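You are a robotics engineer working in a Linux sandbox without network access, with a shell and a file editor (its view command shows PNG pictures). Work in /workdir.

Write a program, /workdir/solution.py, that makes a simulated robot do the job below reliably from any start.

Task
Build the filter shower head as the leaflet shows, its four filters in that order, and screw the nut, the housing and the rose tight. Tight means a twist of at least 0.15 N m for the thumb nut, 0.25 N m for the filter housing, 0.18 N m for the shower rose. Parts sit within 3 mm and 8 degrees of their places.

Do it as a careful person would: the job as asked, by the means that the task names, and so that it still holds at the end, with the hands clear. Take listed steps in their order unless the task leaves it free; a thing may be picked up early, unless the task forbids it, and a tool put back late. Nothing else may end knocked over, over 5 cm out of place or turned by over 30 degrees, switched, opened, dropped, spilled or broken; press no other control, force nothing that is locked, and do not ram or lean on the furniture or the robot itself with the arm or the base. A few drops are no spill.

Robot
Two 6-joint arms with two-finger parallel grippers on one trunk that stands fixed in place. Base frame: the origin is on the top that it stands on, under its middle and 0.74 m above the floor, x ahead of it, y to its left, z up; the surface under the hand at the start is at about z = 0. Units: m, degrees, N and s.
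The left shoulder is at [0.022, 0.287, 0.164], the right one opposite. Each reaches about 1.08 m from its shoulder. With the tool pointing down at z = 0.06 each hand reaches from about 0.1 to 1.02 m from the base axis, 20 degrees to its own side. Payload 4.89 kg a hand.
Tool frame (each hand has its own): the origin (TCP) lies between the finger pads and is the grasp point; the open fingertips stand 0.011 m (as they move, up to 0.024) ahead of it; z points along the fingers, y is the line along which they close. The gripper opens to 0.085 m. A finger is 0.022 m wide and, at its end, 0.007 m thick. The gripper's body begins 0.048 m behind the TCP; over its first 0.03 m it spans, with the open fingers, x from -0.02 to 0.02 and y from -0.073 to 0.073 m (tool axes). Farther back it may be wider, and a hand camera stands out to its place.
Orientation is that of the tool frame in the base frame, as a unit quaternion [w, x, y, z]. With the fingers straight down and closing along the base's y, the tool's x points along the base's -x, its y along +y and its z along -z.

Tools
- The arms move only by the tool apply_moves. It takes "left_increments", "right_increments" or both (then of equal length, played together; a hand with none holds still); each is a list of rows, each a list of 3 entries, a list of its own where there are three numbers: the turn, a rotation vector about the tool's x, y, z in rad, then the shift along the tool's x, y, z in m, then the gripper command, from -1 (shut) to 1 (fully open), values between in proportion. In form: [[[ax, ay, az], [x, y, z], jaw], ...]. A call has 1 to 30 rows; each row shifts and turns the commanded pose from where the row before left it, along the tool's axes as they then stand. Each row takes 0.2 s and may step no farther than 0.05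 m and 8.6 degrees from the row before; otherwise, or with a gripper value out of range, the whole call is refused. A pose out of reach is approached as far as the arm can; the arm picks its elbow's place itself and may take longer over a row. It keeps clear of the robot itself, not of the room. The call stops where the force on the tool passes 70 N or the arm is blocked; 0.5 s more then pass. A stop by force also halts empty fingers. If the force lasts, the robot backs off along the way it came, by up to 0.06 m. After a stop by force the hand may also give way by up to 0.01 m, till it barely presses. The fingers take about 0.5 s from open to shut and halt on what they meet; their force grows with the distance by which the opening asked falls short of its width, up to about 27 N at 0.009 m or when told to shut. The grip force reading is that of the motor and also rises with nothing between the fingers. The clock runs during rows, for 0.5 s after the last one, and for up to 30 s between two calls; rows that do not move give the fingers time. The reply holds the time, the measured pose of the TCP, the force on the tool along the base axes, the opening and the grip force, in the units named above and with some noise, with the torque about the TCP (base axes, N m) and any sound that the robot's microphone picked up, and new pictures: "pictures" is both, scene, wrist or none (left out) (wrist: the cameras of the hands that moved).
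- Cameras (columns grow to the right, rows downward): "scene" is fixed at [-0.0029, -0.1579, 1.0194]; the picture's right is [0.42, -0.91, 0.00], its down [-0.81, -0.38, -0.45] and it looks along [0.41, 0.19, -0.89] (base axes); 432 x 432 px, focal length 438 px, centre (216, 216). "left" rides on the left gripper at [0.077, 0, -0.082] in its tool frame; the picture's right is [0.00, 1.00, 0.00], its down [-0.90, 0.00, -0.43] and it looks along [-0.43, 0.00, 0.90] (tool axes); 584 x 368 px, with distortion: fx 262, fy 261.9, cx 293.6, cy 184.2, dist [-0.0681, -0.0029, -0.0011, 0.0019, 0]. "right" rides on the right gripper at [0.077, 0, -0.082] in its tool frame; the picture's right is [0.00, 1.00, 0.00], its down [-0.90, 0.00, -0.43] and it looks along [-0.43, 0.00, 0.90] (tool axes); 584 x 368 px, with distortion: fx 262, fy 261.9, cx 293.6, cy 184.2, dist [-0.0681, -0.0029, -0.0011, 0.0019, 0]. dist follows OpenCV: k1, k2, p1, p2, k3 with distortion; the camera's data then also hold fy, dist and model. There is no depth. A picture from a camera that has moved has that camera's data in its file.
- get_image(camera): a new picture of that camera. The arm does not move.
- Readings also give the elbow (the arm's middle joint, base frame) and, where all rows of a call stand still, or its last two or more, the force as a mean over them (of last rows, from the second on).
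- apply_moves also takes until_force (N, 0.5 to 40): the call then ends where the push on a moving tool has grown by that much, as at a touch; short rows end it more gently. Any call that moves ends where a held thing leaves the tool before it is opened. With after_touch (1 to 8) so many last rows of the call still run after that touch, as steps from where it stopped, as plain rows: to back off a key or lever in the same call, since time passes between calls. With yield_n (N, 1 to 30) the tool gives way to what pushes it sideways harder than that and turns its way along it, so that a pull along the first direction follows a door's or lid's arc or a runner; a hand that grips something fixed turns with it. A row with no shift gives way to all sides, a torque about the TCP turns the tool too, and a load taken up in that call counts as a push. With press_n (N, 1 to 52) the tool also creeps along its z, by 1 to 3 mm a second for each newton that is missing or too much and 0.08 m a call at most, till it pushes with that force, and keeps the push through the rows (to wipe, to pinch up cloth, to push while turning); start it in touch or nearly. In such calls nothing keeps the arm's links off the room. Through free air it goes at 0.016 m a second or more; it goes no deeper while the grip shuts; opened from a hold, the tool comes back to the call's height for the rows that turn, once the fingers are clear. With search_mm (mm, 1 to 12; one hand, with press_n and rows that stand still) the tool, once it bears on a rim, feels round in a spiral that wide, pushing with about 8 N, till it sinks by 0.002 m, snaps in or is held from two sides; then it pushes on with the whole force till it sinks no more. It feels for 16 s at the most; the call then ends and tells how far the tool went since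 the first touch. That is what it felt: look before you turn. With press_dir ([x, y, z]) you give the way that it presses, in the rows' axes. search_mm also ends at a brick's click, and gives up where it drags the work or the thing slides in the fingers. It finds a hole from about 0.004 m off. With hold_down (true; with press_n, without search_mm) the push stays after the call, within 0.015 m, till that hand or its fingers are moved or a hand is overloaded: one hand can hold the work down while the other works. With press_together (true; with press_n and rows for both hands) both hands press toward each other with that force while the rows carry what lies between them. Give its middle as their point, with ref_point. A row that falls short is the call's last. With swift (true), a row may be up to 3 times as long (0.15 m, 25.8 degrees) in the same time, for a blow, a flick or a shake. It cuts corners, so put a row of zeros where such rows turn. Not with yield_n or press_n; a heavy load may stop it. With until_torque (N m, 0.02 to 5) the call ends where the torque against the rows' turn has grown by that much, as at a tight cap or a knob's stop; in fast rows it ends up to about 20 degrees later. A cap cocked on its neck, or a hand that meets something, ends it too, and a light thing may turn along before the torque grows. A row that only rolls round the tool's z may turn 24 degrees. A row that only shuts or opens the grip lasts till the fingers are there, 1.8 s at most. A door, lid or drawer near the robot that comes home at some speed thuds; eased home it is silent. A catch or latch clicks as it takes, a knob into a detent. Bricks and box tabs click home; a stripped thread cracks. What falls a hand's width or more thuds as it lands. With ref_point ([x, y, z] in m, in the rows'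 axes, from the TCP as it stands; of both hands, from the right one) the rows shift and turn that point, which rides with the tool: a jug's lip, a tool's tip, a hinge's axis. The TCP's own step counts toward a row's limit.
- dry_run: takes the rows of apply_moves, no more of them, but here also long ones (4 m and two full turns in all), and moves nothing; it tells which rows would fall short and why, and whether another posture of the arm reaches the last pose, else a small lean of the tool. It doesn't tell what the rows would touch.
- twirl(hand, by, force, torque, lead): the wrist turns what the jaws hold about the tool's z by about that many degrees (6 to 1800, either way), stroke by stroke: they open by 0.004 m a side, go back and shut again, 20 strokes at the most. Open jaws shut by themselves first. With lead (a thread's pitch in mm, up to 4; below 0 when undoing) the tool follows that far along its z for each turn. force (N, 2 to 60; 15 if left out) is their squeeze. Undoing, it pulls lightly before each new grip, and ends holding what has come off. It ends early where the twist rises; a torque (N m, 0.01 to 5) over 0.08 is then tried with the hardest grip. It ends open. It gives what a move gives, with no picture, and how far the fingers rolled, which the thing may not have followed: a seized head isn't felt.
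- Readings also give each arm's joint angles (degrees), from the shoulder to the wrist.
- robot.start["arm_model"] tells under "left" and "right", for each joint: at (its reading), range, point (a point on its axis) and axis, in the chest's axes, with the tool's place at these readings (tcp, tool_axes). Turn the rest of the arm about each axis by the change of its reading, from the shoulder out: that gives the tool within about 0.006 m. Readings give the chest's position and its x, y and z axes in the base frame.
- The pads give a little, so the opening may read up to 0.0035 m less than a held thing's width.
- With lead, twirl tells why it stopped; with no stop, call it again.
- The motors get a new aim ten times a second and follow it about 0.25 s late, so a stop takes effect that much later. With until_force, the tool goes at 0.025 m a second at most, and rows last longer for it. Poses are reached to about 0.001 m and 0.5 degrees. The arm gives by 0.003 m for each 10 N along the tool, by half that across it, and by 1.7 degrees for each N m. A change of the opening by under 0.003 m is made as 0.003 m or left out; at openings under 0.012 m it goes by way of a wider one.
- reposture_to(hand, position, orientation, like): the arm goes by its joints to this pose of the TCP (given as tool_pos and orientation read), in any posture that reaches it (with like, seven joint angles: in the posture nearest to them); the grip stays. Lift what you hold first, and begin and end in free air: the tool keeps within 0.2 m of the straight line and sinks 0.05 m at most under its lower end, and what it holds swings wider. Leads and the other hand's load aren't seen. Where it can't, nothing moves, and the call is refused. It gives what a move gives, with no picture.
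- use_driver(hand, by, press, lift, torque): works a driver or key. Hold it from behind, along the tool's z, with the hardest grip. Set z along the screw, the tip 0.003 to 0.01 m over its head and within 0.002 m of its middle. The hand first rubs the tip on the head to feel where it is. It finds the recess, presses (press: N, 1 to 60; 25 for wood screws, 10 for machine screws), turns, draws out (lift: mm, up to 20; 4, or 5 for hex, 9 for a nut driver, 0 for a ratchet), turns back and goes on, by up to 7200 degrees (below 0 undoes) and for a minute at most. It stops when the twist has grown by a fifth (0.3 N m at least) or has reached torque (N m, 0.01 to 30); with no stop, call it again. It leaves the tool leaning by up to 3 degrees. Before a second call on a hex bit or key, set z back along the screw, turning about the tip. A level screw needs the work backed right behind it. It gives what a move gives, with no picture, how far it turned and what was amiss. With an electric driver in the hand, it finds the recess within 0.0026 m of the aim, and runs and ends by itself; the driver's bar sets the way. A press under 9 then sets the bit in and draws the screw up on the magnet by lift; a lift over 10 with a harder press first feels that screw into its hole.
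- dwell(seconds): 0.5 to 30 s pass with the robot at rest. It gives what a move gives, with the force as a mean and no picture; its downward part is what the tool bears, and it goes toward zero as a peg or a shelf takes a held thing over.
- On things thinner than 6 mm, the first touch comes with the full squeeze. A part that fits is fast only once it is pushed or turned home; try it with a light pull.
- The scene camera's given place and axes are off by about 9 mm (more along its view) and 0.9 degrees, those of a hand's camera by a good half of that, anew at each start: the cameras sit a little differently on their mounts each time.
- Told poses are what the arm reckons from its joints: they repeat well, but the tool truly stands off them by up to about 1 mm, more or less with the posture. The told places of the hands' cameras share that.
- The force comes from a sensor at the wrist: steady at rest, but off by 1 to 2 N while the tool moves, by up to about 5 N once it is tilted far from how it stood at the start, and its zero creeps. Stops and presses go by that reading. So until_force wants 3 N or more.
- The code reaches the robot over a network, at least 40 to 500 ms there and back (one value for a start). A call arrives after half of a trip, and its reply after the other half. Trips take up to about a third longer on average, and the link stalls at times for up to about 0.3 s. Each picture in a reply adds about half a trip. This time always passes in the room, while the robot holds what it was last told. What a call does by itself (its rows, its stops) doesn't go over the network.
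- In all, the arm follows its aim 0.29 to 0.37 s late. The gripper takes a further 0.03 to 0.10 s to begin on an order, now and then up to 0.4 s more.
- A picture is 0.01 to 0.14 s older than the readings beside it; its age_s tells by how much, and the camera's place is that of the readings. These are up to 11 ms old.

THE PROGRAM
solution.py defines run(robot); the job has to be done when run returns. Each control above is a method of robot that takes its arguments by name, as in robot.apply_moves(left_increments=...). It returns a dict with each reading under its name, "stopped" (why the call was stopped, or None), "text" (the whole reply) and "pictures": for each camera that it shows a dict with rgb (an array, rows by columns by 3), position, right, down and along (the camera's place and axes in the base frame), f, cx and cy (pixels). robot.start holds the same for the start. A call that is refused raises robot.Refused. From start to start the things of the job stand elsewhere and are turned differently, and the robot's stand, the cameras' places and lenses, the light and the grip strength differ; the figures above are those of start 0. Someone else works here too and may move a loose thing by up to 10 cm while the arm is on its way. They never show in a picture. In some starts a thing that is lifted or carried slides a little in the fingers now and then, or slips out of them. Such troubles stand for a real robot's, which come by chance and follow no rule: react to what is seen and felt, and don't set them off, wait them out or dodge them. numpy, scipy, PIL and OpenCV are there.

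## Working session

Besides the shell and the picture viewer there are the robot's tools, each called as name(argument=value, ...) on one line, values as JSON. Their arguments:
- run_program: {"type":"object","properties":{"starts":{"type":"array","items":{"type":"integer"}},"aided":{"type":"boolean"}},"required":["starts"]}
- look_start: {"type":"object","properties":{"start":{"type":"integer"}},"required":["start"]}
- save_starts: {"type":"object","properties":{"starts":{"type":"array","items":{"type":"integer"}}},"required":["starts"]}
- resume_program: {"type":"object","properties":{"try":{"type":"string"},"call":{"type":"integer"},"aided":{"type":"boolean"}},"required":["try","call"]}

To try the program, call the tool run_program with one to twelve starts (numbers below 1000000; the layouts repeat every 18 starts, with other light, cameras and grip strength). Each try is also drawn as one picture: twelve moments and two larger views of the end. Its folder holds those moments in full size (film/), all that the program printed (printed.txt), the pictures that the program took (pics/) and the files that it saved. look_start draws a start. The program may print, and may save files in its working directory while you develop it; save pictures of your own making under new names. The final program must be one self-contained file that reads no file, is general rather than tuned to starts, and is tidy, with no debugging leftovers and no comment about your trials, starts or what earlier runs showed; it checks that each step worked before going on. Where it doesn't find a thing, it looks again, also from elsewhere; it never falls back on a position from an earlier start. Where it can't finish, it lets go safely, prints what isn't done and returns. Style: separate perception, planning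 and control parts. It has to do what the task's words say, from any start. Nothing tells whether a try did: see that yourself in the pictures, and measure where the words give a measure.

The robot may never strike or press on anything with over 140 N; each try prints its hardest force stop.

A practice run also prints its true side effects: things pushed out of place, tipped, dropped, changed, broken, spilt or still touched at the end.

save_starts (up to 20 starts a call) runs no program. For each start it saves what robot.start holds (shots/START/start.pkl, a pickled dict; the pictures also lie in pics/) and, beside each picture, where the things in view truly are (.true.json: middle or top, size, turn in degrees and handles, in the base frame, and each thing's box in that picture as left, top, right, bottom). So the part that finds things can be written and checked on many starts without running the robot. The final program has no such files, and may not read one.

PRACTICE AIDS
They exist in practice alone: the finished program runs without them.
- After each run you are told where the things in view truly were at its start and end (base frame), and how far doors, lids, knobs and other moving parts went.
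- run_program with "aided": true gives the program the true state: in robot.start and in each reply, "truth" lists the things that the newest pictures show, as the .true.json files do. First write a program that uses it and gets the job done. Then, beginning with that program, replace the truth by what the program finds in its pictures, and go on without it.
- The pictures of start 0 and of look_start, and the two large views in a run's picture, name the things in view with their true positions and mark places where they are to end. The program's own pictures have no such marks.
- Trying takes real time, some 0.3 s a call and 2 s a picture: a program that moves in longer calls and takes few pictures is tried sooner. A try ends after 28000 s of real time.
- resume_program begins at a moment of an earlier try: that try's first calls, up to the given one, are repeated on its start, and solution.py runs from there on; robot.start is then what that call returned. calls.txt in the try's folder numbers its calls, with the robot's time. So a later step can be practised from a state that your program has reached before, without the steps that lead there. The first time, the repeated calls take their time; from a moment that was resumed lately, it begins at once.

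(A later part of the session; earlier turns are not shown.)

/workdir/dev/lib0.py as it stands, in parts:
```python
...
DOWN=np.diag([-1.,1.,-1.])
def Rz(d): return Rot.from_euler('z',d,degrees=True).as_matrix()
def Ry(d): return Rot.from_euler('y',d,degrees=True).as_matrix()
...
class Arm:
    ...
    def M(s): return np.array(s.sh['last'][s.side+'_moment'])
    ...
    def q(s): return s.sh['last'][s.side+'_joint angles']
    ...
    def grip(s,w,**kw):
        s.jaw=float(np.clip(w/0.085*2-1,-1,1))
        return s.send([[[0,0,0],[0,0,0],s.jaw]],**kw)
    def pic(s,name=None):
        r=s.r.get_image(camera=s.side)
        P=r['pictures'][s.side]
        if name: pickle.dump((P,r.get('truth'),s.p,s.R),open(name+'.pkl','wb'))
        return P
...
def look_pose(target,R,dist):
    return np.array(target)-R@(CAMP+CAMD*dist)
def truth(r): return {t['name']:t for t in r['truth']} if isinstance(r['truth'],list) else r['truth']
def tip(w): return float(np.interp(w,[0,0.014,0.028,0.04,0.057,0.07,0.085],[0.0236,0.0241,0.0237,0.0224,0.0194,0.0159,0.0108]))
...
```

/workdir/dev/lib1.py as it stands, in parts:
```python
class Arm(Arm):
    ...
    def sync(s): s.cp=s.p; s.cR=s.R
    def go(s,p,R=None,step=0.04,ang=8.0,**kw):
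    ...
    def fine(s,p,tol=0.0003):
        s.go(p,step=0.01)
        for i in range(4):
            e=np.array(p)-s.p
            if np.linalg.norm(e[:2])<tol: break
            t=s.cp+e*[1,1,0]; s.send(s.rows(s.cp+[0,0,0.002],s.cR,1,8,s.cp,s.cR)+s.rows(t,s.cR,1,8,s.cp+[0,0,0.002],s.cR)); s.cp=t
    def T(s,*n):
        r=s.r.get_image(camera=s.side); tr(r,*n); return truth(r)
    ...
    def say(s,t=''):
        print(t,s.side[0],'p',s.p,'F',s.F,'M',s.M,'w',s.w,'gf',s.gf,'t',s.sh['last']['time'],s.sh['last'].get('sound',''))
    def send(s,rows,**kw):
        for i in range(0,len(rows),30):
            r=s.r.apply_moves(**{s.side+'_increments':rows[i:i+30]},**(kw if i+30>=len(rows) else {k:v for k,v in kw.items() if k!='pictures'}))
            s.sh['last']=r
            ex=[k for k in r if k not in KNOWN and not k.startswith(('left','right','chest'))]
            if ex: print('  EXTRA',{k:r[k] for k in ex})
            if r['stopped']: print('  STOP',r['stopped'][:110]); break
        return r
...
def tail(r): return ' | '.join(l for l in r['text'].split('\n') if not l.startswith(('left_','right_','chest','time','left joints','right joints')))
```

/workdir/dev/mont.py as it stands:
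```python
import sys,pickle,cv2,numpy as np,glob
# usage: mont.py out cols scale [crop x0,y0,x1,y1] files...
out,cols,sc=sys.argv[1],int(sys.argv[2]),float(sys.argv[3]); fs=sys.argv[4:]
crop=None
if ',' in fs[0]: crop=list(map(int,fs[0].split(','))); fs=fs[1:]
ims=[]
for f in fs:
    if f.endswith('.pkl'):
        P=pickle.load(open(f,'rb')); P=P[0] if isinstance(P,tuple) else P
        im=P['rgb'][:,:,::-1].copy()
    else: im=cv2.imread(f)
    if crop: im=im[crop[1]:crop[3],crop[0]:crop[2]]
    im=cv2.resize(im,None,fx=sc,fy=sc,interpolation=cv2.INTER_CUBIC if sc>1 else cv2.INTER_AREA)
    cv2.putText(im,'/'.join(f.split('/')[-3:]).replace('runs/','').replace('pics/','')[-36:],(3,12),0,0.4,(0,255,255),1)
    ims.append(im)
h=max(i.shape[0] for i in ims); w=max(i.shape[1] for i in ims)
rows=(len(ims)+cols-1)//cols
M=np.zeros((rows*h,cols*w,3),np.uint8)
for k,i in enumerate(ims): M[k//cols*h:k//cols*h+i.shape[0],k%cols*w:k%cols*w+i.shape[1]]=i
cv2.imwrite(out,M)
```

```bash
cd /workdir; R=$(ls -d runs/* | tail -1); cat $R/printed.txt; tail -1 $R/calls.txt; python3 dev/mont.py v/a.png 4 2 190,130,410,340 $R/ring*.pkl $R/{strainer,fleece,zinc,carbon,ceramic}.pkl
```

```text
ring l p [0.2987 0.0806 0.0364] F [-0.1 -0.7 -0.5] M [ 0.1   0.02 -0.04] w 0.0568 gf 1.2 t 16.2 
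   TRUE sealing ring [0.295, 0.079, 0.034] yaw -90.0 tilt 1 [0.031, 0.036]
   TRUE sealing ring [0.295, 0.079, 0.176] yaw -90.0 tilt 1 [0.173, 0.179]
   TRUE sealing ring [0.326, -0.061, 0.176] yaw -90.0 tilt 1 [0.174, 0.179]
   TRUE sealing ring [0.325, -0.059, 0.088] yaw -90.0 tilt 1 [0.085, 0.09]
 l p [ 0.3282 -0.0599  0.1028] F [-0.2 -0.3 -0.4] M [ 0.06 -0.01 -0.01] w 0.0568 gf 1.1 t 37.3 
   TRUE sealing ring [0.325, -0.06, 0.078] yaw -90.0 tilt 1 [0.076, 0.081]
 l p [ 0.3285 -0.0607  0.0932] F [-0.6 -0.3 -0.2] M [ 0.07 -0.06 -0.02] w 0.0568 gf 1.6 t 41.3 
   TRUE sealing ring [0.325, -0.061, 0.07] yaw -90.0 tilt 0 [0.068, 0.072]
   TRUE sealing ring [0.325, -0.061, 0.07] yaw -90.0 tilt 0 [0.068, 0.072]
strainer l p [0.3837 0.0628 0.035 ] F [ 0.1 -0.1  0.3] M [0.   0.01 0.02] w 0.04 gf 26.1 t 54.9 
   TRUE strainer [0.325, -0.06, 0.172] yaw -63.0 tilt 0 [0.168, 0.176]
 l p [ 0.3248 -0.0609  0.1732] F [0.  1.1 0.5] M [-0.07 -0.01  0.02] w 0.04 gf 25.4 t 69.5 
 l p [ 0.3248 -0.0613  0.1178] F [-0.2  0.  -0.3] M [ 0.01 -0.02  0.02] w 0.04 gf 25.4 t 72.7 
   TRUE strainer [0.325, -0.059, 0.084] yaw -63.0 tilt 0 [0.08, 0.088]
fleece filter l p [0.4318 0.2257 0.0383] F [ 0.3 -0.1  0.3] M [0.01 0.06 0.02] w 0.04 gf 25.6 t 84.8 
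   TRUE fleece filter [0.325, -0.06, 0.176] yaw -122.0 tilt 0 [0.168, 0.184]
 l p [ 0.3249 -0.0609  0.1765] F [0.2 0.6 0.3] M [0.   0.05 0.02] w 0.04 gf 25.1 t 98.7 
 l p [ 0.325  -0.061   0.1177] F [ 0.2 -0.1 -0.1] M [0.02 0.03 0.02] w 0.04 gf 25.4 t 102.1 
   TRUE fleece filter [0.325, -0.061, 0.096] yaw -123.0 tilt 0 [0.088, 0.104]
zinc filter l p [0.4928 0.0253 0.0376] F [ 0.  -0.1  0.5] M [ 0.02 -0.03  0.  ] w 0.0389 gf 19.8 t 114.2 
   TRUE zinc filter [0.325, -0.059, 0.176] yaw 163.0 tilt 0 [0.168, 0.184]
 l p [ 0.3245 -0.0609  0.1758] F [-0.5  0.8  0. ] M [-0.03 -0.05  0.03] w 0.0389 gf 19.2 t 128.8 
  EXTRA {'stopped in row 11 (left hand)': "the force on the tool changed by as much as was asked; the commanded pose now lies on the row's line, as far along as the tool got"}
  STOP stopped in row 11 (left hand): the force on the tool changed by as much as was asked; the commanded pose now l
 l p [ 0.3247 -0.0608  0.1297] F [-0.5  0.3  0.4] M [ 0.02 -0.05  0.02] w 0.0389 gf 18.7 t 132.2 
   TRUE zinc filter [0.325, -0.061, 0.112] yaw 163.0 tilt 0 [0.104, 0.12]
carbon filter l p [0.3635 0.2169 0.0394] F [0. 0. 0.] M [0.   0.03 0.02] w 0.0395 gf 25.5 t 144.3 
   TRUE carbon filter [0.325, -0.06, 0.176] yaw -111.0 tilt 0 [0.167, 0.184]
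 l p [ 0.3248 -0.0603  0.1769] F [ 0.2 -0.2  0.4] M [0.03 0.02 0.02] w 0.0395 gf 19.7 t 159.9 
  EXTRA {'stopped in row 7 (left hand)': "the force on the tool changed by as much as was asked; the commanded pose now lies on the row's line, as far along as the tool got"}
  STOP stopped in row 7 (left hand): the force on the tool changed by as much as was asked; the commanded pose now li
 l p [ 0.325  -0.0604  0.1473] F [0.3 0.1 1.4] M [0.01 0.   0.02] w 0.0392 gf 19.9 t 162.4 
   TRUE carbon filter [0.325, -0.06, 0.128] yaw -111.0 tilt 0 [0.12, 0.136]
ceramic filter l p [0.4976 0.1947 0.039 ] F [-0.2 -0.5  0.5] M [ 0.06 -0.02  0.01] w 0.0395 gf 24.5 t 174.4 
   TRUE ceramic filter [0.325, -0.06, 0.176] yaw -84.0 tilt 0 [0.168, 0.184]
 l p [ 0.325  -0.0599  0.1774] F [-0.3 -0.1  0. ] M [ 0.03 -0.03  0.01] w 0.0395 gf 25.4 t 189.7 
  EXTRA {'stopped in row 4 (left hand)': "the force on the tool changed by as much as was asked; the commanded pose now lies on the row's line, as far along as the tool got"}
  STOP stopped in row 4 (left hand): the force on the tool changed by as much as was asked; the commanded pose now li
 l p [ 0.3251 -0.0599  0.1627] F [ 0.3 -0.1  0.7] M [0.06 0.01 0.  ] w 0.0395 gf 24.7 t 191.6 
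   TRUE ceramic filter [0.325, -0.06, 0.144] yaw -84.0 tilt 0 [0.136, 0.152]
127 197.9 s apply_moves
```

View /workdir/v/a.png

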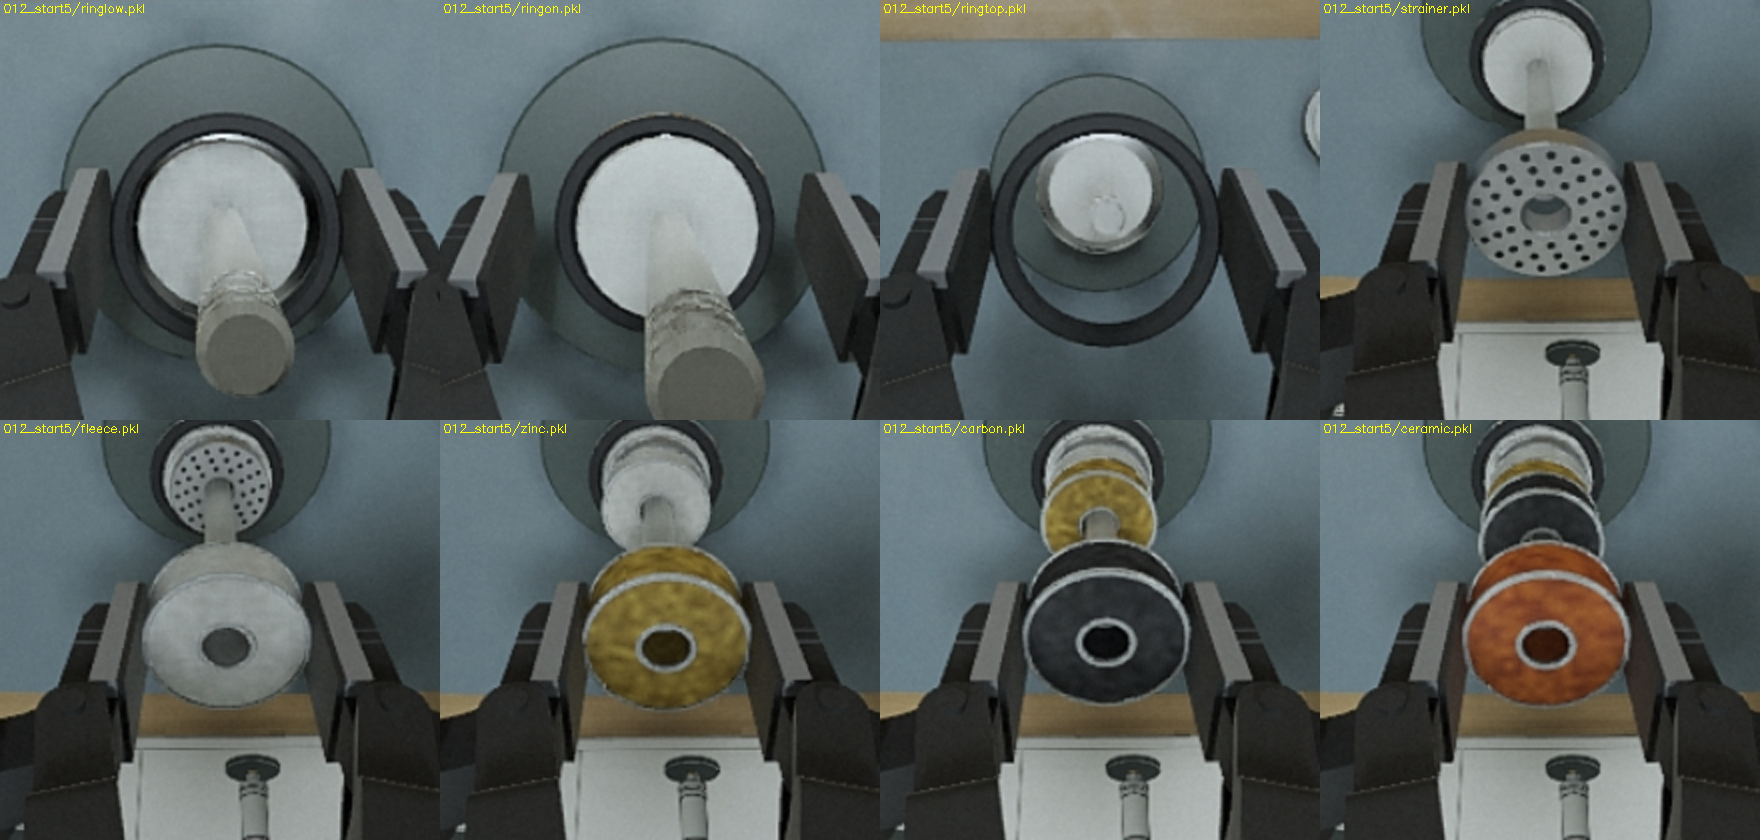

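```bash
cd /workdir; cat > dev/e8.py <<'EOF'
def run(robot):
    sh={'last':robot.start}
    print(robot.start.keys())
    L=Arm(robot,'left',sh); A=Arm(robot,'right',sh)
    B=np.array([0.325,-0.06]); c=[0.318,-0.329]
    A.go([c[0],c[1],0.15],DOWN); A.grip(0.042)
    z=0.012+0.003+tip(0.028)
    A.go([c[0],c[1],z+0.03]); A.go([c[0],c[1],z],step=0.01); A.grip(0.022); A.say('nut')
    d=z-0.012
    A.go([c[0],c[1],0.17+d]); A.go([B[0],B[1],0.17+d]); A.fine([B[0],B[1],0.168+d]); A.T('nut'); A.pic('n0')
    A.go([B[0],B[1],0.155+d],step=0.001,until_force=3); A.say(); A.T('nut'); A.pic('n1')
    for i in range(8):
        r=robot.twirl(hand='right',by=540,lead=1.5,torque=0.2); sh['last']=r; A.sync(); A.say('tw'); print(tail(r)); print(A.q[-1])
        A.T('nut','base')
        if i==0: print({k:v for k,v in r.items() if not k.startswith(('left','right','chest','text','truth'))})
        if 'twist' in tail(r) and 'rose' in tail(r): break
    A.pic('n2')
EOF
cat dev/lib0.py dev/lib1.py dev/e8.py > solution.py
```

```text
(no output)
```

resume_program(try="012_start5", call=127, aided=true)

```text
start 5: the program ran to its end; ended at 405 s after 28 calls; force stops 0; side effects: none; picture: runs/013_start5/film.png
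truly, at the start (base frame, m): sealing ring middle [0.295, 0.08, 0.023], turned -90.0 degrees; strainer middle [0.384, 0.063, 0.016], turned -63.0 degrees; fleece filter middle [0.432, 0.226, 0.02], turned -122.0 degrees; zinc filter middle [0.493, 0.026, 0.02], turned 162.0 degrees; carbon filter middle [0.364, 0.217, 0.02], turned -114.0 degrees; ceramic filter middle [0.498, 0.194, 0.02], turned -84.0 degrees; washer middle [0.295, -0.275, 0.023], turned -90.0 degrees; thumb nut middle [0.318, -0.329, 0.018], turned 49.0 degrees; filter housing middle [0.434, -0.255, 0.039], turned -37.0 degrees; shower rose middle [0.435, -0.336, 0.033], turned 171.0 degrees; shower head leaflet middle [0.651, -0.073, 0.133], turned -89.0 degrees; shower parts board middle [0.375, -0.06, 0.012], turned -90.0 degrees; filter base middle [0.325, -0.06, 0.088], turned -90.0 degrees
truly, at the end (base frame, m): sealing ring middle [0.325, -0.06, 0.07], turned -91.0 degrees; strainer middle [0.325, -0.059, 0.084], turned -63.0 degrees; fleece filter middle [0.325, -0.06, 0.096], turned -123.0 degrees; zinc filter middle [0.325, -0.061, 0.112], turned 163.0 degrees; carbon filter middle [0.325, -0.06, 0.128], turned -111.0 degrees; ceramic filter middle [0.325, -0.06, 0.144], turned -84.0 degrees; thumb nut middle [0.325, -0.06, 0.157], turned -75.0 degrees; filter housing middle [0.426, -0.267, 0.039], turned -119.0 degrees; shower rose middle [0.435, -0.336, 0.033], turned 171.0 degrees; filter base middle [0.325, -0.06, 0.088], turned -90.0 degrees; shower parts board middle [0.375, -0.06, 0.012], turned -90.0 degrees; shower head leaflet middle [0.651, -0.073, 0.133], turned -89.0 degrees
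e', 'left_joint angles', 'left_elbow', 'right_tool_pos', 'right_orientation', 'right_force', 'right_moment', 'right_opening', 'right_gripper_force', 'right_joint angles', 'right_elbow', "left joints allow a turn about the tool's z of", 'chest position', 'chest axes', 'truth', 'pictures', 'arm_model'])
nut r p [ 0.317  -0.3289  0.0391] F [ 0.6 -0.5  0. ] M [0.1  0.12 0.  ] w 0.028 gf 25.5 t 206.2 
   TRUE thumb nut [0.327, -0.06, 0.173] yaw 49.0 tilt 0 [0.168, 0.179]
  EXTRA {'stopped in row 8 (right hand)': "the force on the tool changed by as much as was asked; the commanded pose now lies on the row's line, as far along as the tool got"}
  STOP stopped in row 8 (right hand): the force on the tool changed by as much as was asked; the commanded pose now l
 r p [ 0.325  -0.0599  0.1894] F [ 0.3 -0.4  0.4] M [0.07 0.06 0.01] w 0.028 gf 26.0 t 220.6 
   TRUE thumb nut [0.325, -0.06, 0.168] yaw 38.0 tilt 1 [0.162, 0.174]
tw r p [ 0.3255 -0.06    0.1869] F [ 0.1 -0.5 -0.1] M [0.07 0.02 0.02] w 0.042 gf 0.0 t 262.0 
fingers rolled: 540.0 | strokes: 5
36.4
   TRUE thumb nut [0.325, -0.06, 0.165] yaw -142.0 tilt 0 [0.159, 0.17]
   TRUE filter base [0.325, -0.06, 0.088] yaw -90.0 tilt 0 [0.012, 0.164]
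{'stopped': None, 'time': 262.0, 'fingers rolled': 540.0, 'strokes': 5, 'pictures': {}}
tw r p [ 0.3252 -0.0602  0.1843] F [-0.1 -0.3  0.3] M [ 0.05 -0.02  0.  ] w 0.0417 gf 0.0 t 303.0 
fingers rolled: 540.0 | strokes: 5
36.0
   TRUE thumb nut [0.325, -0.06, 0.162] yaw 43.0 tilt 0 [0.157, 0.168]
   TRUE filter base [0.325, -0.06, 0.088] yaw -90.0 tilt 0 [0.012, 0.164]
tw r p [ 0.3252 -0.0599  0.1823] F [ 0.6 -0.2  0. ] M [ 0.01  0.09 -0.01] w 0.0417 gf 0.1 t 345.4 
fingers rolled: 540.0 | strokes: 5
35.6
   TRUE thumb nut [0.325, -0.06, 0.16] yaw -136.0 tilt 0 [0.155, 0.166]
   TRUE filter base [0.325, -0.06, 0.088] yaw -90.0 tilt 0 [0.012, 0.164]
tw r p [ 0.3245 -0.0603  0.1798] F [ 0.2 -0.5 -0.6] M [ 0.09  0.03 -0.02] w 0.0417 gf 0.0 t 387.9 
fingers rolled: 540.0 | strokes: 5
35.7
   TRUE thumb nut [0.325, -0.06, 0.158] yaw 45.0 tilt 0 [0.152, 0.163]
   TRUE filter base [0.325, -0.06, 0.088] yaw -90.0 tilt 0 [0.012, 0.164]
tw r p [ 0.3248 -0.06    0.1794] F [-0.3 -0.2 -0.3] M [ 0.04 -0.04  0.  ] w 0.0417 gf 0.1 t 404.0 
fingers rolled: 76.0 | strokes: 3 | stopped: the twist at the wrist rose to the torque asked for
155.4
   TRUE thumb nut [0.325, -0.06, 0.157] yaw -75.0 tilt 0 [0.152, 0.163]
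   TRUE filter base [0.325, -0.06, 0.088] yaw -90.0 tilt 0 [0.012, 0.164]
```

```bash
cd /workdir; R=$(ls -d runs/* | tail -1); echo $R; cat $R/printed.txt; tail -1 $R/calls.txt
```

```text
runs/013_start5
dict_keys(['stopped', 'text', 'time', 'left_tool_pos', 'left_orientation', 'left_force', 'left_moment', 'left_opening', 'left_gripper_force', 'left_joint angles', 'left_elbow', 'right_tool_pos', 'right_orientation', 'right_force', 'right_moment', 'right_opening', 'right_gripper_force', 'right_joint angles', 'right_elbow', "left joints allow a turn about the tool's z of", 'chest position', 'chest axes', 'truth', 'pictures', 'arm_model'])
nut r p [ 0.317  -0.3289  0.0391] F [ 0.6 -0.5  0. ] M [0.1  0.12 0.  ] w 0.028 gf 25.5 t 206.2 
   TRUE thumb nut [0.327, -0.06, 0.173] yaw 49.0 tilt 0 [0.168, 0.179]
  EXTRA {'stopped in row 8 (right hand)': "the force on the tool changed by as much as was asked; the commanded pose now lies on the row's line, as far along as the tool got"}
  STOP stopped in row 8 (right hand): the force on the tool changed by as much as was asked; the commanded pose now l
 r p [ 0.325  -0.0599  0.1894] F [ 0.3 -0.4  0.4] M [0.07 0.06 0.01] w 0.028 gf 26.0 t 220.6 
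   TRUE thumb nut [0.325, -0.06, 0.168] yaw 38.0 tilt 1 [0.162, 0.174]
tw r p [ 0.3255 -0.06    0.1869] F [ 0.1 -0.5 -0.1] M [0.07 0.02 0.02] w 0.042 gf 0.0 t 262.0 
fingers rolled: 540.0 | strokes: 5
36.4
   TRUE thumb nut [0.325, -0.06, 0.165] yaw -142.0 tilt 0 [0.159, 0.17]
   TRUE filter base [0.325, -0.06, 0.088] yaw -90.0 tilt 0 [0.012, 0.164]
{'stopped': None, 'time': 262.0, 'fingers rolled': 540.0, 'strokes': 5, 'pictures': {}}
tw r p [ 0.3252 -0.0602  0.1843] F [-0.1 -0.3  0.3] M [ 0.05 -0.02  0.  ] w 0.0417 gf 0.0 t 303.0 
fingers rolled: 540.0 | strokes: 5
36.0
   TRUE thumb nut [0.325, -0.06, 0.162] yaw 43.0 tilt 0 [0.157, 0.168]
   TRUE filter base [0.325, -0.06, 0.088] yaw -90.0 tilt 0 [0.012, 0.164]
tw r p [ 0.3252 -0.0599  0.1823] F [ 0.6 -0.2  0. ] M [ 0.01  0.09 -0.01] w 0.0417 gf 0.1 t 345.4 
fingers rolled: 540.0 | strokes: 5
35.6
   TRUE thumb nut [0.325, -0.06, 0.16] yaw -136.0 tilt 0 [0.155, 0.166]
   TRUE filter base [0.325, -0.06, 0.088] yaw -90.0 tilt 0 [0.012, 0.164]
tw r p [ 0.3245 -0.0603  0.1798] F [ 0.2 -0.5 -0.6] M [ 0.09  0.03 -0.02] w 0.0417 gf 0.0 t 387.9 
fingers rolled: 540.0 | strokes: 5
35.7
   TRUE thumb nut [0.325, -0.06, 0.158] yaw 45.0 tilt 0 [0.152, 0.163]
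   TRUE filter base [0.325, -0.06, 0.088] yaw -90.0 tilt 0 [0.012, 0.164]
tw r p [ 0.3248 -0.06    0.1794] F [-0.3 -0.2 -0.3] M [ 0.04 -0.04  0.  ] w 0.0417 gf 0.1 t 404.0 
fingers rolled: 76.0 | strokes: 3 | stopped: the twist at the wrist rose to the torque asked for
155.4
   TRUE thumb nut [0.325, -0.06, 0.157] yaw -75.0 tilt 0 [0.152, 0.163]
   TRUE filter base [0.325, -0.06, 0.088] yaw -90.0 tilt 0 [0.012, 0.164]
155 404.8 s get_image
```

```bash
cd /workdir; cat > dev/e9.py <<'EOF'
def run(robot):
    sh={'last':robot.start}
    L=Arm(robot,'left',sh); A=Arm(robot,'right',sh)
    T=truth(robot.start); B=T['filter base']['centre']; c=np.array(T['filter housing']['centre']); yaw=T['filter housing']['yaw']
    ax=np.array([np.cos(np.radians(yaw)),np.sin(np.radians(yaw)),0])
    # camera (tool x) on the neck side
    ty=(yaw+180+180)%360-180
    print('tool yaw',ty)
    A.go(c+[0,0,0.2],Rz(ty/2)@DOWN); A.go(c+[0,0,0.12],Rz(ty)@DOWN); print(A.q); A.pic('h0')
    g=c+ax*0.0; g[2]=0.039+0.006
    A.go(g+[0,0,0.03]); A.go(g,step=0.01); A.pic('h1'); A.grip(0.04); A.say(); A.T('hous'); A.pic('h2')
    A.go(g+[0,0,0.15]); A.T('hous')
    A.go([0.36,-0.25,0.24],Rz(ty/2-45)@DOWN,ang=8.5); A.go([0.36,-0.25,0.24],Rz(-90)@DOWN); print(A.q)
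    H=Rz(-90)@Ry(90)@DOWN
    A.go([0.325,-0.15,0.25],H); print(A.q); A.say()
    A.go([B[0],B[1]-0.006,0.24],H); print(A.q); A.T('hous'); A.pic('h3')
    for k,(t,z) in enumerate(((62,0.25),(90,0.22))):
        R=Rz(90)@Ry(t)@DOWN
        if k==0: L.go([0.33,0.2,0.3],Rz(90)@DOWN)
        L.go(look_pose([B[0],B[1],z],R,0.2),R); print(L.q); L.pic(f'l{k}')
    A.go([B[0],B[1]-0.006,0.10],H,step=0.005,until_force=3); A.say(); A.T('hous'); L.pic('l2')
    A.grip(0.085); A.go(A.cp+[0,-0.08,0]); L.T('hous'); L.pic('l3')
    R=Rz(90)@Ry(64)@DOWN
    L.go(look_pose([B[0],B[1],0.18],R,0.17),R); L.pic('l4')
    L.go([0.33,0.12,0.22],R)
    A.go([0.33,-0.2,0.28],H); A.go([0.33,-0.2,0.28],Rz(-90)@DOWN); A.go([0.335,-0.06,0.25],DOWN); A.pic('h4')
EOF
cat dev/lib0.py dev/lib1.py dev/e9.py > solution.py
```

```text
(no output)
```

run_program(starts=[5], aided=true)

```text
start 5: the program ran to its end; ended at 61 s after 36 calls; force stops 0; side effects: none; picture: runs/014_start5/film.png
truly, at the start (base frame, m): sealing ring middle [0.295, 0.08, 0.023], turned -90.0 degrees; strainer middle [0.384, 0.063, 0.016], turned -63.0 degrees; fleece filter middle [0.432, 0.226, 0.02], turned -122.0 degrees; zinc filter middle [0.493, 0.026, 0.02], turned 162.0 degrees; carbon filter middle [0.364, 0.217, 0.02], turned -114.0 degrees; ceramic filter middle [0.498, 0.194, 0.02], turned -84.0 degrees; washer middle [0.295, -0.275, 0.023], turned -90.0 degrees; thumb nut middle [0.318, -0.329, 0.018], turned 49.0 degrees; filter housing middle [0.434, -0.255, 0.039], turned -37.0 degrees; shower rose middle [0.435, -0.336, 0.033], turned 171.0 degrees; shower head leaflet middle [0.651, -0.073, 0.133], turned -89.0 degrees; shower parts board middle [0.375, -0.06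, 0.012], turned -90.0 degrees; filter base middle [0.325, -0.06, 0.088], turned -90.0 degrees
truly, at the end (base frame, m): sealing ring middle [0.295, 0.08, 0.023], turned -90.0 degrees; strainer middle [0.384, 0.063, 0.016], turned -63.0 degrees; fleece filter middle [0.432, 0.226, 0.02], turned -122.0 degrees; zinc filter middle [0.493, 0.026, 0.02], turned 162.0 degrees; carbon filter middle [0.364, 0.217, 0.02], turned -114.0 degrees; ceramic filter middle [0.498, 0.194, 0.02], turned -84.0 degrees; washer middle [0.295, -0.275, 0.023], turned -90.0 degrees; thumb nut middle [0.318, -0.329, 0.018], turned 49.0 degrees; filter housing middle [0.325, -0.06, 0.135], turned -91.0 degrees; shower rose middle [0.435, -0.336, 0.033], turned 171.0 degrees; filter base middle [0.325, -0.06, 0.088], turned -90.0 degrees; shower parts board middle [0.375, -0.06, 0.012], turned -90.0 degrees; shower head leaflet middle [0.651, -0.073, 0.133], turned -89.0 degrees
tool yaw 143.0
[4.7, -8.2, 0.0, 126.1, 118.0, 90.0, -138.0]
 r p [ 0.4338 -0.2542  0.0452] F [-0.2 -0.3  1.5] M [ 0.02 -0.03  0.01] w 0.0543 gf 32.7 t 11.1 
   TRUE filter housing [0.433, -0.253, 0.039] yaw 45.0 tilt 90 [0.012, 0.067]
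   TRUE filter housing [0.432, -0.253, 0.189] yaw 37.0 tilt 90 [0.161, 0.217]
[6.8, -23.2, 0.0, 123.9, 100.8, 90.0, 96.9]
[-24.2, -12.0, 0.0, 137.8, 35.8, 23.9, 0.0]
 r p [ 0.3257 -0.1497  0.2501] F [ 1.9 -1.7 -0.2] M [-0.15 -0.03  0.28] w 0.0543 gf 32.9 t 25.6 
[-4.7, -6.9, 0.0, 135.8, 39.2, 4.5, 0.3]
   TRUE filter housing [0.325, -0.059, 0.238] yaw -91.0 tilt 1 [0.18, 0.296]
[10.1, -21.2, 0.0, 137.3, 134.2, 29.6, 110.6]
SHORT [-0.0008 -0.0009  0.006 ] : 0.0543
right_gripper_force: 32.7
right_joint angles: [-4.7, -7.0, 0.0, 135.9, 39.3, 4.5, 0.5]
right_elbow: [0.0092, -0.4089, 0.5861]
left joints allow a turn about the tool's z of: [310.0, -60.0]
chest position: [-0.0002, -0.0, 0.164]
chest axes: [[1.0, 0.0, 0.0], [0.0, 1.0, 0.0], [0.0, 0.0, 1.0]]
[1.4, 12.3, 0.0, 154.5, 195.1, 2.7, 118.3]
  EXTRA {'stopped in row 23 (right hand)': "the force on the tool changed by as much as was asked; the commanded pose now lies on the row's line, as far along as the tool got"}
  STOP stopped in row 23 (right hand): the force on the tool changed by as much as was asked; the commanded pose now 
 r p [ 0.3252 -0.0656  0.1365] F [ 0.1 -6.7 -3.9] M [-0.33 -0.07  0.23] w 0.054 gf 32.9 t 42.8 
   TRUE filter housing [0.325, -0.06, 0.136] yaw -91.0 tilt 0 [0.078, 0.193]
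   TRUE filter housing [0.325, -0.06, 0.135] yaw -91.0 tilt 0 [0.078, 0.193]
```

```bash
cd /workdir; R=$(ls -d runs/* | tail -1); echo $R;  tail -1 $R/calls.txt;  python3 dev/mont.py v/a.png 4 1.2 110,0,480,368 $R/h?.pkl $R/l?.pkl
```

```text
runs/014_start5
36 61.1 s get_image
```

View /workdir/v/a.png

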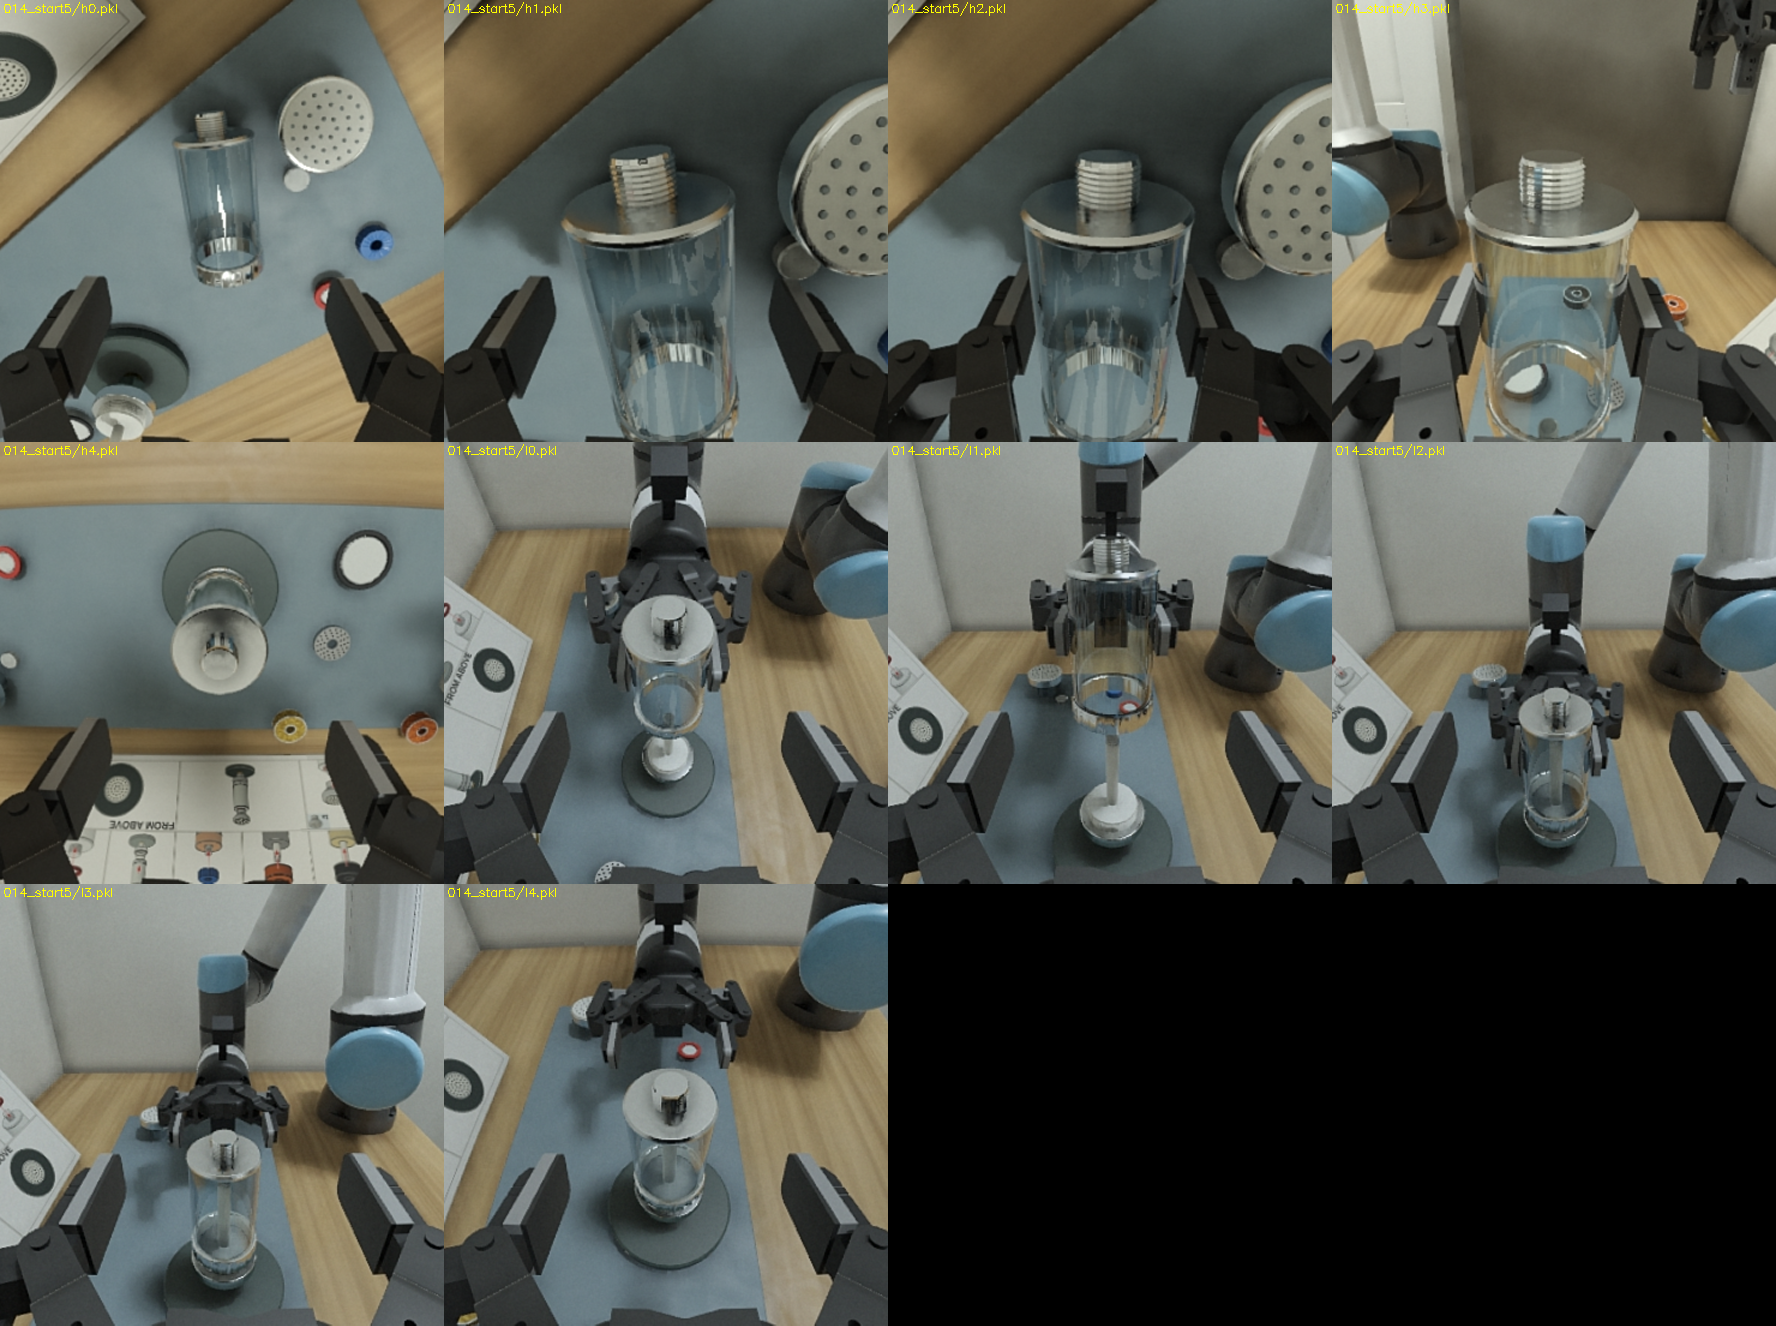

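```bash
cd /workdir; cat >> dev/lib1.py <<'EOF'
def roll(A,deg,lead,step=24,**kw):
    n=int(np.ceil(abs(deg)/step)); a=deg/n
    rows=[[[0,0,np.radians(a)],[0,0,lead*a/360],A.jaw]]*n
    r=A.send(rows,**kw)
    if r['stopped']: A.sync()
    else: A.cR=A.cR@Rz(deg); A.cp=A.cp+A.cR[:,2]*lead*deg/360
    return r
EOF
cat > dev/e10.py <<'EOF'
def run(robot):
    sh={'last':robot.start}
    L=Arm(robot,'left',sh); A=Arm(robot,'right',sh)
    L.go([0.35,0.3,0.3])
    B=[0.325,-0.06]
    A.go([B[0],B[1],0.22],DOWN); A.grip(0.064); A.fine([B[0],B[1],0.175]); print(A.q[-1], tail(sh['last']))
    roll(A,-120,0); print(A.q[-1], sh['last']['text'].split('chest')[0][-70:])
    for i in range(6):
        A.grip(0.048); A.say('grip')
        try: r=roll(A,300,0.002,until_torque=0.1)
        except robot.Refused as e:
            print(e); r=roll(A,300,0.002,until_torque=0.1,swift=True)
        A.say('rolled'); print(A.q[-1]); A.T('hous','base')
        if r['stopped']: break
        A.grip(0.064); roll(A,-300,0)
    q=A.q[-1]; A.grip(0.064); roll(A,-60,0); A.grip(0.0); A.say('hard')
    for i in range(14):
        r=A.send([[[0,0,np.radians(3)],[0,0,0],-1]]+[[[0,0,0],[0,0,0],-1]]*2); print(A.q[-1],A.M,A.F,tail(r))
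        if i%3==0: A.T('hous','base')
        if abs(A.M[2])>0.9: break
    A.sync(); A.grip(0.07); A.T('hous','base')
    A.go([B[0],B[1],0.24])
EOF
cat dev/lib0.py dev/lib1.py dev/e10.py > solution.py
```

```text
(no output)
```

resume_program(try="014_start5", call=36, aided=true)

```text
start 5: the program ran to its end; ended at 146 s after 48 calls; force stops 0; side effects: none; picture: runs/015_start5/film.png
truly, at the start (base frame, m): sealing ring middle [0.295, 0.08, 0.023], turned -90.0 degrees; strainer middle [0.384, 0.063, 0.016], turned -63.0 degrees; fleece filter middle [0.432, 0.226, 0.02], turned -122.0 degrees; zinc filter middle [0.493, 0.026, 0.02], turned 162.0 degrees; carbon filter middle [0.364, 0.217, 0.02], turned -114.0 degrees; ceramic filter middle [0.498, 0.194, 0.02], turned -84.0 degrees; washer middle [0.295, -0.275, 0.023], turned -90.0 degrees; thumb nut middle [0.318, -0.329, 0.018], turned 49.0 degrees; filter housing middle [0.434, -0.255, 0.039], turned -37.0 degrees; shower rose middle [0.435, -0.336, 0.033], turned 171.0 degrees; shower head leaflet middle [0.651, -0.073, 0.133], turned -89.0 degrees; shower parts board middle [0.375, -0.06, 0.012], turned -90.0 degrees; filter base middle [0.325, -0.06, 0.088], turned -90.0 degrees
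truly, at the end (base frame, m): sealing ring middle [0.295, 0.08, 0.023], turned -90.0 degrees; strainer middle [0.384, 0.063, 0.016], turned -63.0 degrees; fleece filter middle [0.432, 0.226, 0.02], turned -122.0 degrees; zinc filter middle [0.493, 0.026, 0.02], turned 162.0 degrees; carbon filter middle [0.364, 0.217, 0.02], turned -114.0 degrees; ceramic filter middle [0.498, 0.194, 0.02], turned -84.0 degrees; washer middle [0.295, -0.275, 0.023], turned -90.0 degrees; thumb nut middle [0.318, -0.329, 0.018], turned 49.0 degrees; filter housing middle [0.326, -0.061, 0.129], turned -101.0 degrees; shower rose middle [0.435, -0.336, 0.033], turned 171.0 degrees; filter base middle [0.326, -0.061, 0.088], turned -100.0 degrees; shower parts board middle [0.375, -0.06, 0.012], turned -90.0 degrees; shower head leaflet middle [0.651, -0.073, 0.133], turned -89.0 degrees
 so far: 1
  EXTRA {'hardest press of base, trunk or arm so far': '106 N', 'stops so far': 1}
34.3 [0.08 0.05 0.32] [ 0.6 -0.9  0.3] hardest press of base, trunk or arm so far: 106 N | stops so far: 1
  EXTRA {'hardest press of base, trunk or arm so far': '106 N', 'stops so far': 1}
36.8 [0.04 0.07 0.73] [ 0.2 -0.9  0.4] hardest press of base, trunk or arm so far: 106 N | stops so far: 1
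   TRUE filter housing [0.325, -0.06, 0.129] yaw -92.0 tilt 0 [0.072, 0.187]
   TRUE filter base [0.325, -0.06, 0.088] yaw -91.0 tilt 0 [0.012, 0.164]
  EXTRA {'hardest press of base, trunk or arm so far': '106 N', 'stops so far': 1}
40.0 [0.08 0.07 0.62] [ 0.8 -0.9  0.4] hardest press of base, trunk or arm so far: 106 N | stops so far: 1
  EXTRA {'hardest press of base, trunk or arm so far': '106 N', 'stops so far': 1}
43.4 [0.05 0.05 0.52] [ 0.4 -0.5  0. ] hardest press of base, trunk or arm so far: 106 N | stops so far: 1
  EXTRA {'hardest press of base, trunk or arm so far': '106 N', 'stops so far': 1}
46.4 [0.04 0.04 0.42] [ 0.1 -0.4  0.1] hardest press of base, trunk or arm so far: 106 N | stops so far: 1
   TRUE filter housing [0.325, -0.06, 0.129] yaw -92.0 tilt 0 [0.072, 0.187]
   TRUE filter base [0.325, -0.06, 0.088] yaw -91.0 tilt 0 [0.012, 0.164]
  EXTRA {'hardest press of base, trunk or arm so far': '106 N', 'stops so far': 1}
49.0 [ 0.03 -0.01  0.62] [ 0.2 -0.7  0.4] hardest press of base, trunk or arm so far: 106 N | stops so far: 1
  EXTRA {'hardest press of base, trunk or arm so far': '106 N', 'stops so far': 1}
52.0 [0.02 0.06 0.6 ] [-0.4 -1.5  0. ] hardest press of base, trunk or arm so far: 106 N | stops so far: 1
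  EXTRA {'hardest press of base, trunk or arm so far': '106 N', 'stops so far': 1}
54.9 [0.02 0.06 0.62] [ 0.9 -1.5  0.2] hardest press of base, trunk or arm so far: 106 N | stops so far: 1
   TRUE filter housing [0.326, -0.061, 0.129] yaw -98.0 tilt 0 [0.072, 0.187]
   TRUE filter base [0.326, -0.061, 0.088] yaw -97.0 tilt 0 [0.012, 0.164]
  EXTRA {'hardest press of base, trunk or arm so far': '106 N', 'stops so far': 1}
58.1 [0.12 0.05 0.64] [-0.5 -1.3  0. ] hardest press of base, trunk or arm so far: 106 N | stops so far: 1
  EXTRA {'hardest press of base, trunk or arm so far': '106 N', 'stops so far': 1}
   TRUE filter housing [0.326, -0.061, 0.129] yaw -101.0 tilt 0 [0.072, 0.187]
   TRUE filter base [0.326, -0.061, 0.088] yaw -100.0 tilt 0 [0.012, 0.164]
  EXTRA {'hardest press of base, trunk or arm so far': '106 N', 'stops so far': 1}
```

```bash
cd /workdir; R=$(ls -d runs/* | tail -1); echo $R; head -c 2500 $R/printed.txt; tail -1 $R/calls.txt
```

```text
runs/015_start5
  EXTRA {'the left forearm leant on something, up to 133 N': '', 'hardest press of base, trunk or arm so far': '106 N', 'stops so far': 1, 'stopped in row 4 (left hand)': 'the arm was blocked (forearm on something outside); the commanded pose is now the measured one'}
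  STOP stopped in row 4 (left hand): the arm was blocked (forearm on something outside); the commanded pose is now th
  EXTRA {'hardest press of base, trunk or arm so far': '106 N', 'stops so far': 1}
  EXTRA {'hardest press of base, trunk or arm so far': '106 N', 'stops so far': 1}
  EXTRA {'hardest press of base, trunk or arm so far': '106 N', 'stops so far': 1}
36.2 hardest press of base, trunk or arm so far: 106 N | stops so far: 1
  EXTRA {'hardest press of base, trunk or arm so far': '106 N', 'stops so far': 1}
-83.9 .588]
right joints allow a turn about the tool's z of: [250.0, -90.0]

  EXTRA {'hardest press of base, trunk or arm so far': '106 N', 'stops so far': 1}
grip r p [ 0.3252 -0.0598  0.1759] F [ 0.4 -0.2  0.5] M [0.05 0.02 0.  ] w 0.0535 gf 25.8 t 71.5 
  EXTRA {'hardest press of base, trunk or arm so far': '106 N', 'stops so far': 1}
rolled r p [ 0.3253 -0.06    0.1745] F [-1.2  3.7  0. ] M [-0.12 -0.15  0.06] w 0.0535 gf 25.5 t 76.1 
175.7
   TRUE filter housing [0.326, -0.06, 0.134] yaw 9.0 tilt 0 [0.077, 0.192]
   TRUE filter base [0.325, -0.06, 0.088] yaw -90.0 tilt 0 [0.012, 0.164]
  EXTRA {'hardest press of base, trunk or arm so far': '106 N', 'stops so far': 1}
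  EXTRA {'hardest press of base, trunk or arm so far': '106 N', 'stops so far': 1}
  EXTRA {'hardest press of base, trunk or arm so far': '106 N', 'stops so far': 1}
grip r p [ 0.3258 -0.0601  0.1746] F [ 1.9  2.6 -0.1] M [ 0.06  0.07 -0.01] w 0.054 gf 25.8 t 83.0 
  EXTRA {'hardest press of base, trunk or arm so far': '106 N', 'stops so far': 1}
rolled r p [ 0.3257 -0.0596  0.173 ] F [1.6 3.5 0. ] M [-0.01 -0.21  0.04] w 0.054 gf 25.6 t 87.3 
175.8
   TRUE filter housing [0.325, -0.06, 0.132] yaw 69.0 tilt 0 [0.075, 0.19]
   TRUE filter base [0.325, -0.06, 0.088] yaw -90.0 tilt 0 [0.012, 0.164]
  EXTRA {'hardest press of base, trunk or arm so far': '106 N', 'stops so far': 1}
  EXTRA {'hardest press of base, trunk or arm so far': '106 N', 'stops so far': 1}
  EXTRA {'hardest press of base, trunk or arm so far': '106 N', 'stops so far': 1}
grip r p [ 0.3258 -0.0603  0.1726] F [2.1 3.5 0. ] M [-0.03  0.09  0.  ] w 0.0543 gf 31.9 t 95.3 
  EXTRA {'hardest press of base, trunk or arm so far': '106 N', 'stops so fa84 145.8 s apply_moves
```

```bash
cd /workdir; R=runs/015_start5; grep -v EXTRA $R/printed.txt | sed 's/hardest.*//' | sed -n '14,42p'; sed -i "s/ex=\[k for k in r if k not in KNOWN and not k.startswith(('left','right','chest'))\]/ex=[k for k in r if k not in KNOWN and not k.startswith(('left','right','chest','hardest','stop'))]/" dev/lib1.py; python3 dev/mont.py v/a.png 1 1 $R/film.png
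```

```text
   TRUE filter housing [0.325, -0.06, 0.132] yaw 69.0 tilt 0 [0.075, 0.19]
   TRUE filter base [0.325, -0.06, 0.088] yaw -90.0 tilt 0 [0.012, 0.164]
grip r p [ 0.3258 -0.0603  0.1726] F [2.1 3.5 0. ] M [-0.03  0.09  0.  ] w 0.0543 gf 31.9 t 95.3 
rolled r p [ 0.3256 -0.0603  0.1713] F [2.7 3.4 0.2] M [0.05 0.06 0.04] w 0.0543 gf 31.7 t 100.5 
175.4
   TRUE filter housing [0.325, -0.061, 0.131] yaw 129.0 tilt 0 [0.073, 0.188]
   TRUE filter base [0.325, -0.06, 0.088] yaw -90.0 tilt 0 [0.012, 0.164]
grip r p [ 0.3255 -0.0604  0.1718] F [ 0.2 -0.1  0.1] M [ 0.02  0.05 -0.02] w 0.0535 gf 25.1 t 108.3 
  STOP stopped in row 10 (right hand): the torque grew by the amount asked; the commanded pose is now the measured on
rolled r p [ 0.3254 -0.0604  0.1708] F [ 0.7 -0.5 -0.2] M [ 0.09  0.1  -0.17] w 0.0535 gf 24.7 t 112.0 
77.7
   TRUE filter housing [0.325, -0.06, 0.13] yaw -74.0 tilt 0 [0.072, 0.187]
   TRUE filter base [0.325, -0.06, 0.088] yaw -90.0 tilt 0 [0.012, 0.164]
hard r p [ 0.3254 -0.0605  0.1708] F [ 0.4 -0.4  0.1] M [0.03 0.07 0.02] w 0.0543 gf 32.5 t 117.6 
19.7 [0.   0.07 0.2 ] [ 0.6 -0.4  0.3] 
   TRUE filter housing [0.325, -0.06, 0.13] yaw -76.0 tilt 0 [0.072, 0.187]
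   TRUE filter base [0.325, -0.06, 0.088] yaw -90.0 tilt 0 [0.012, 0.164]
22.7 [0.02 0.09 0.24] [ 0.8 -0.5  0. ] 
25.6 [0.06 0.01 0.27] [ 0.4 -0.7 -0.1] 
28.7 [0.03 0.02 0.34] [ 0.5 -0.5  0.2] 
   TRUE filter housing [0.325, -0.06, 0.13] yaw -85.0 tilt 0 [0.072, 0.187]
   TRUE filter base [0.325, -0.06, 0.088] yaw -91.0 tilt 0 [0.012, 0.164]
31.3 [0.08 0.07 0.33] [ 0.8 -0.9  0.5] 
34.3 [0.08 0.05 0.32] [ 0.6 -0.9  0.3] 
36.8 [0.04 0.07 0.73] [ 0.2 -0.9  0.4] 
   TRUE filter housing [0.325, -0.06, 0.129] yaw -92.0 tilt 0 [0.072, 0.187]
   TRUE filter base [0.325, -0.06, 0.088] yaw -91.0 tilt 0 [0.012, 0.164]
40.0 [0.08 0.07 0.62] [ 0.8 -0.9  0.4] 
43.4 [0.05 0.05 0.52] [ 0.4 -0.5  0. ] 
```

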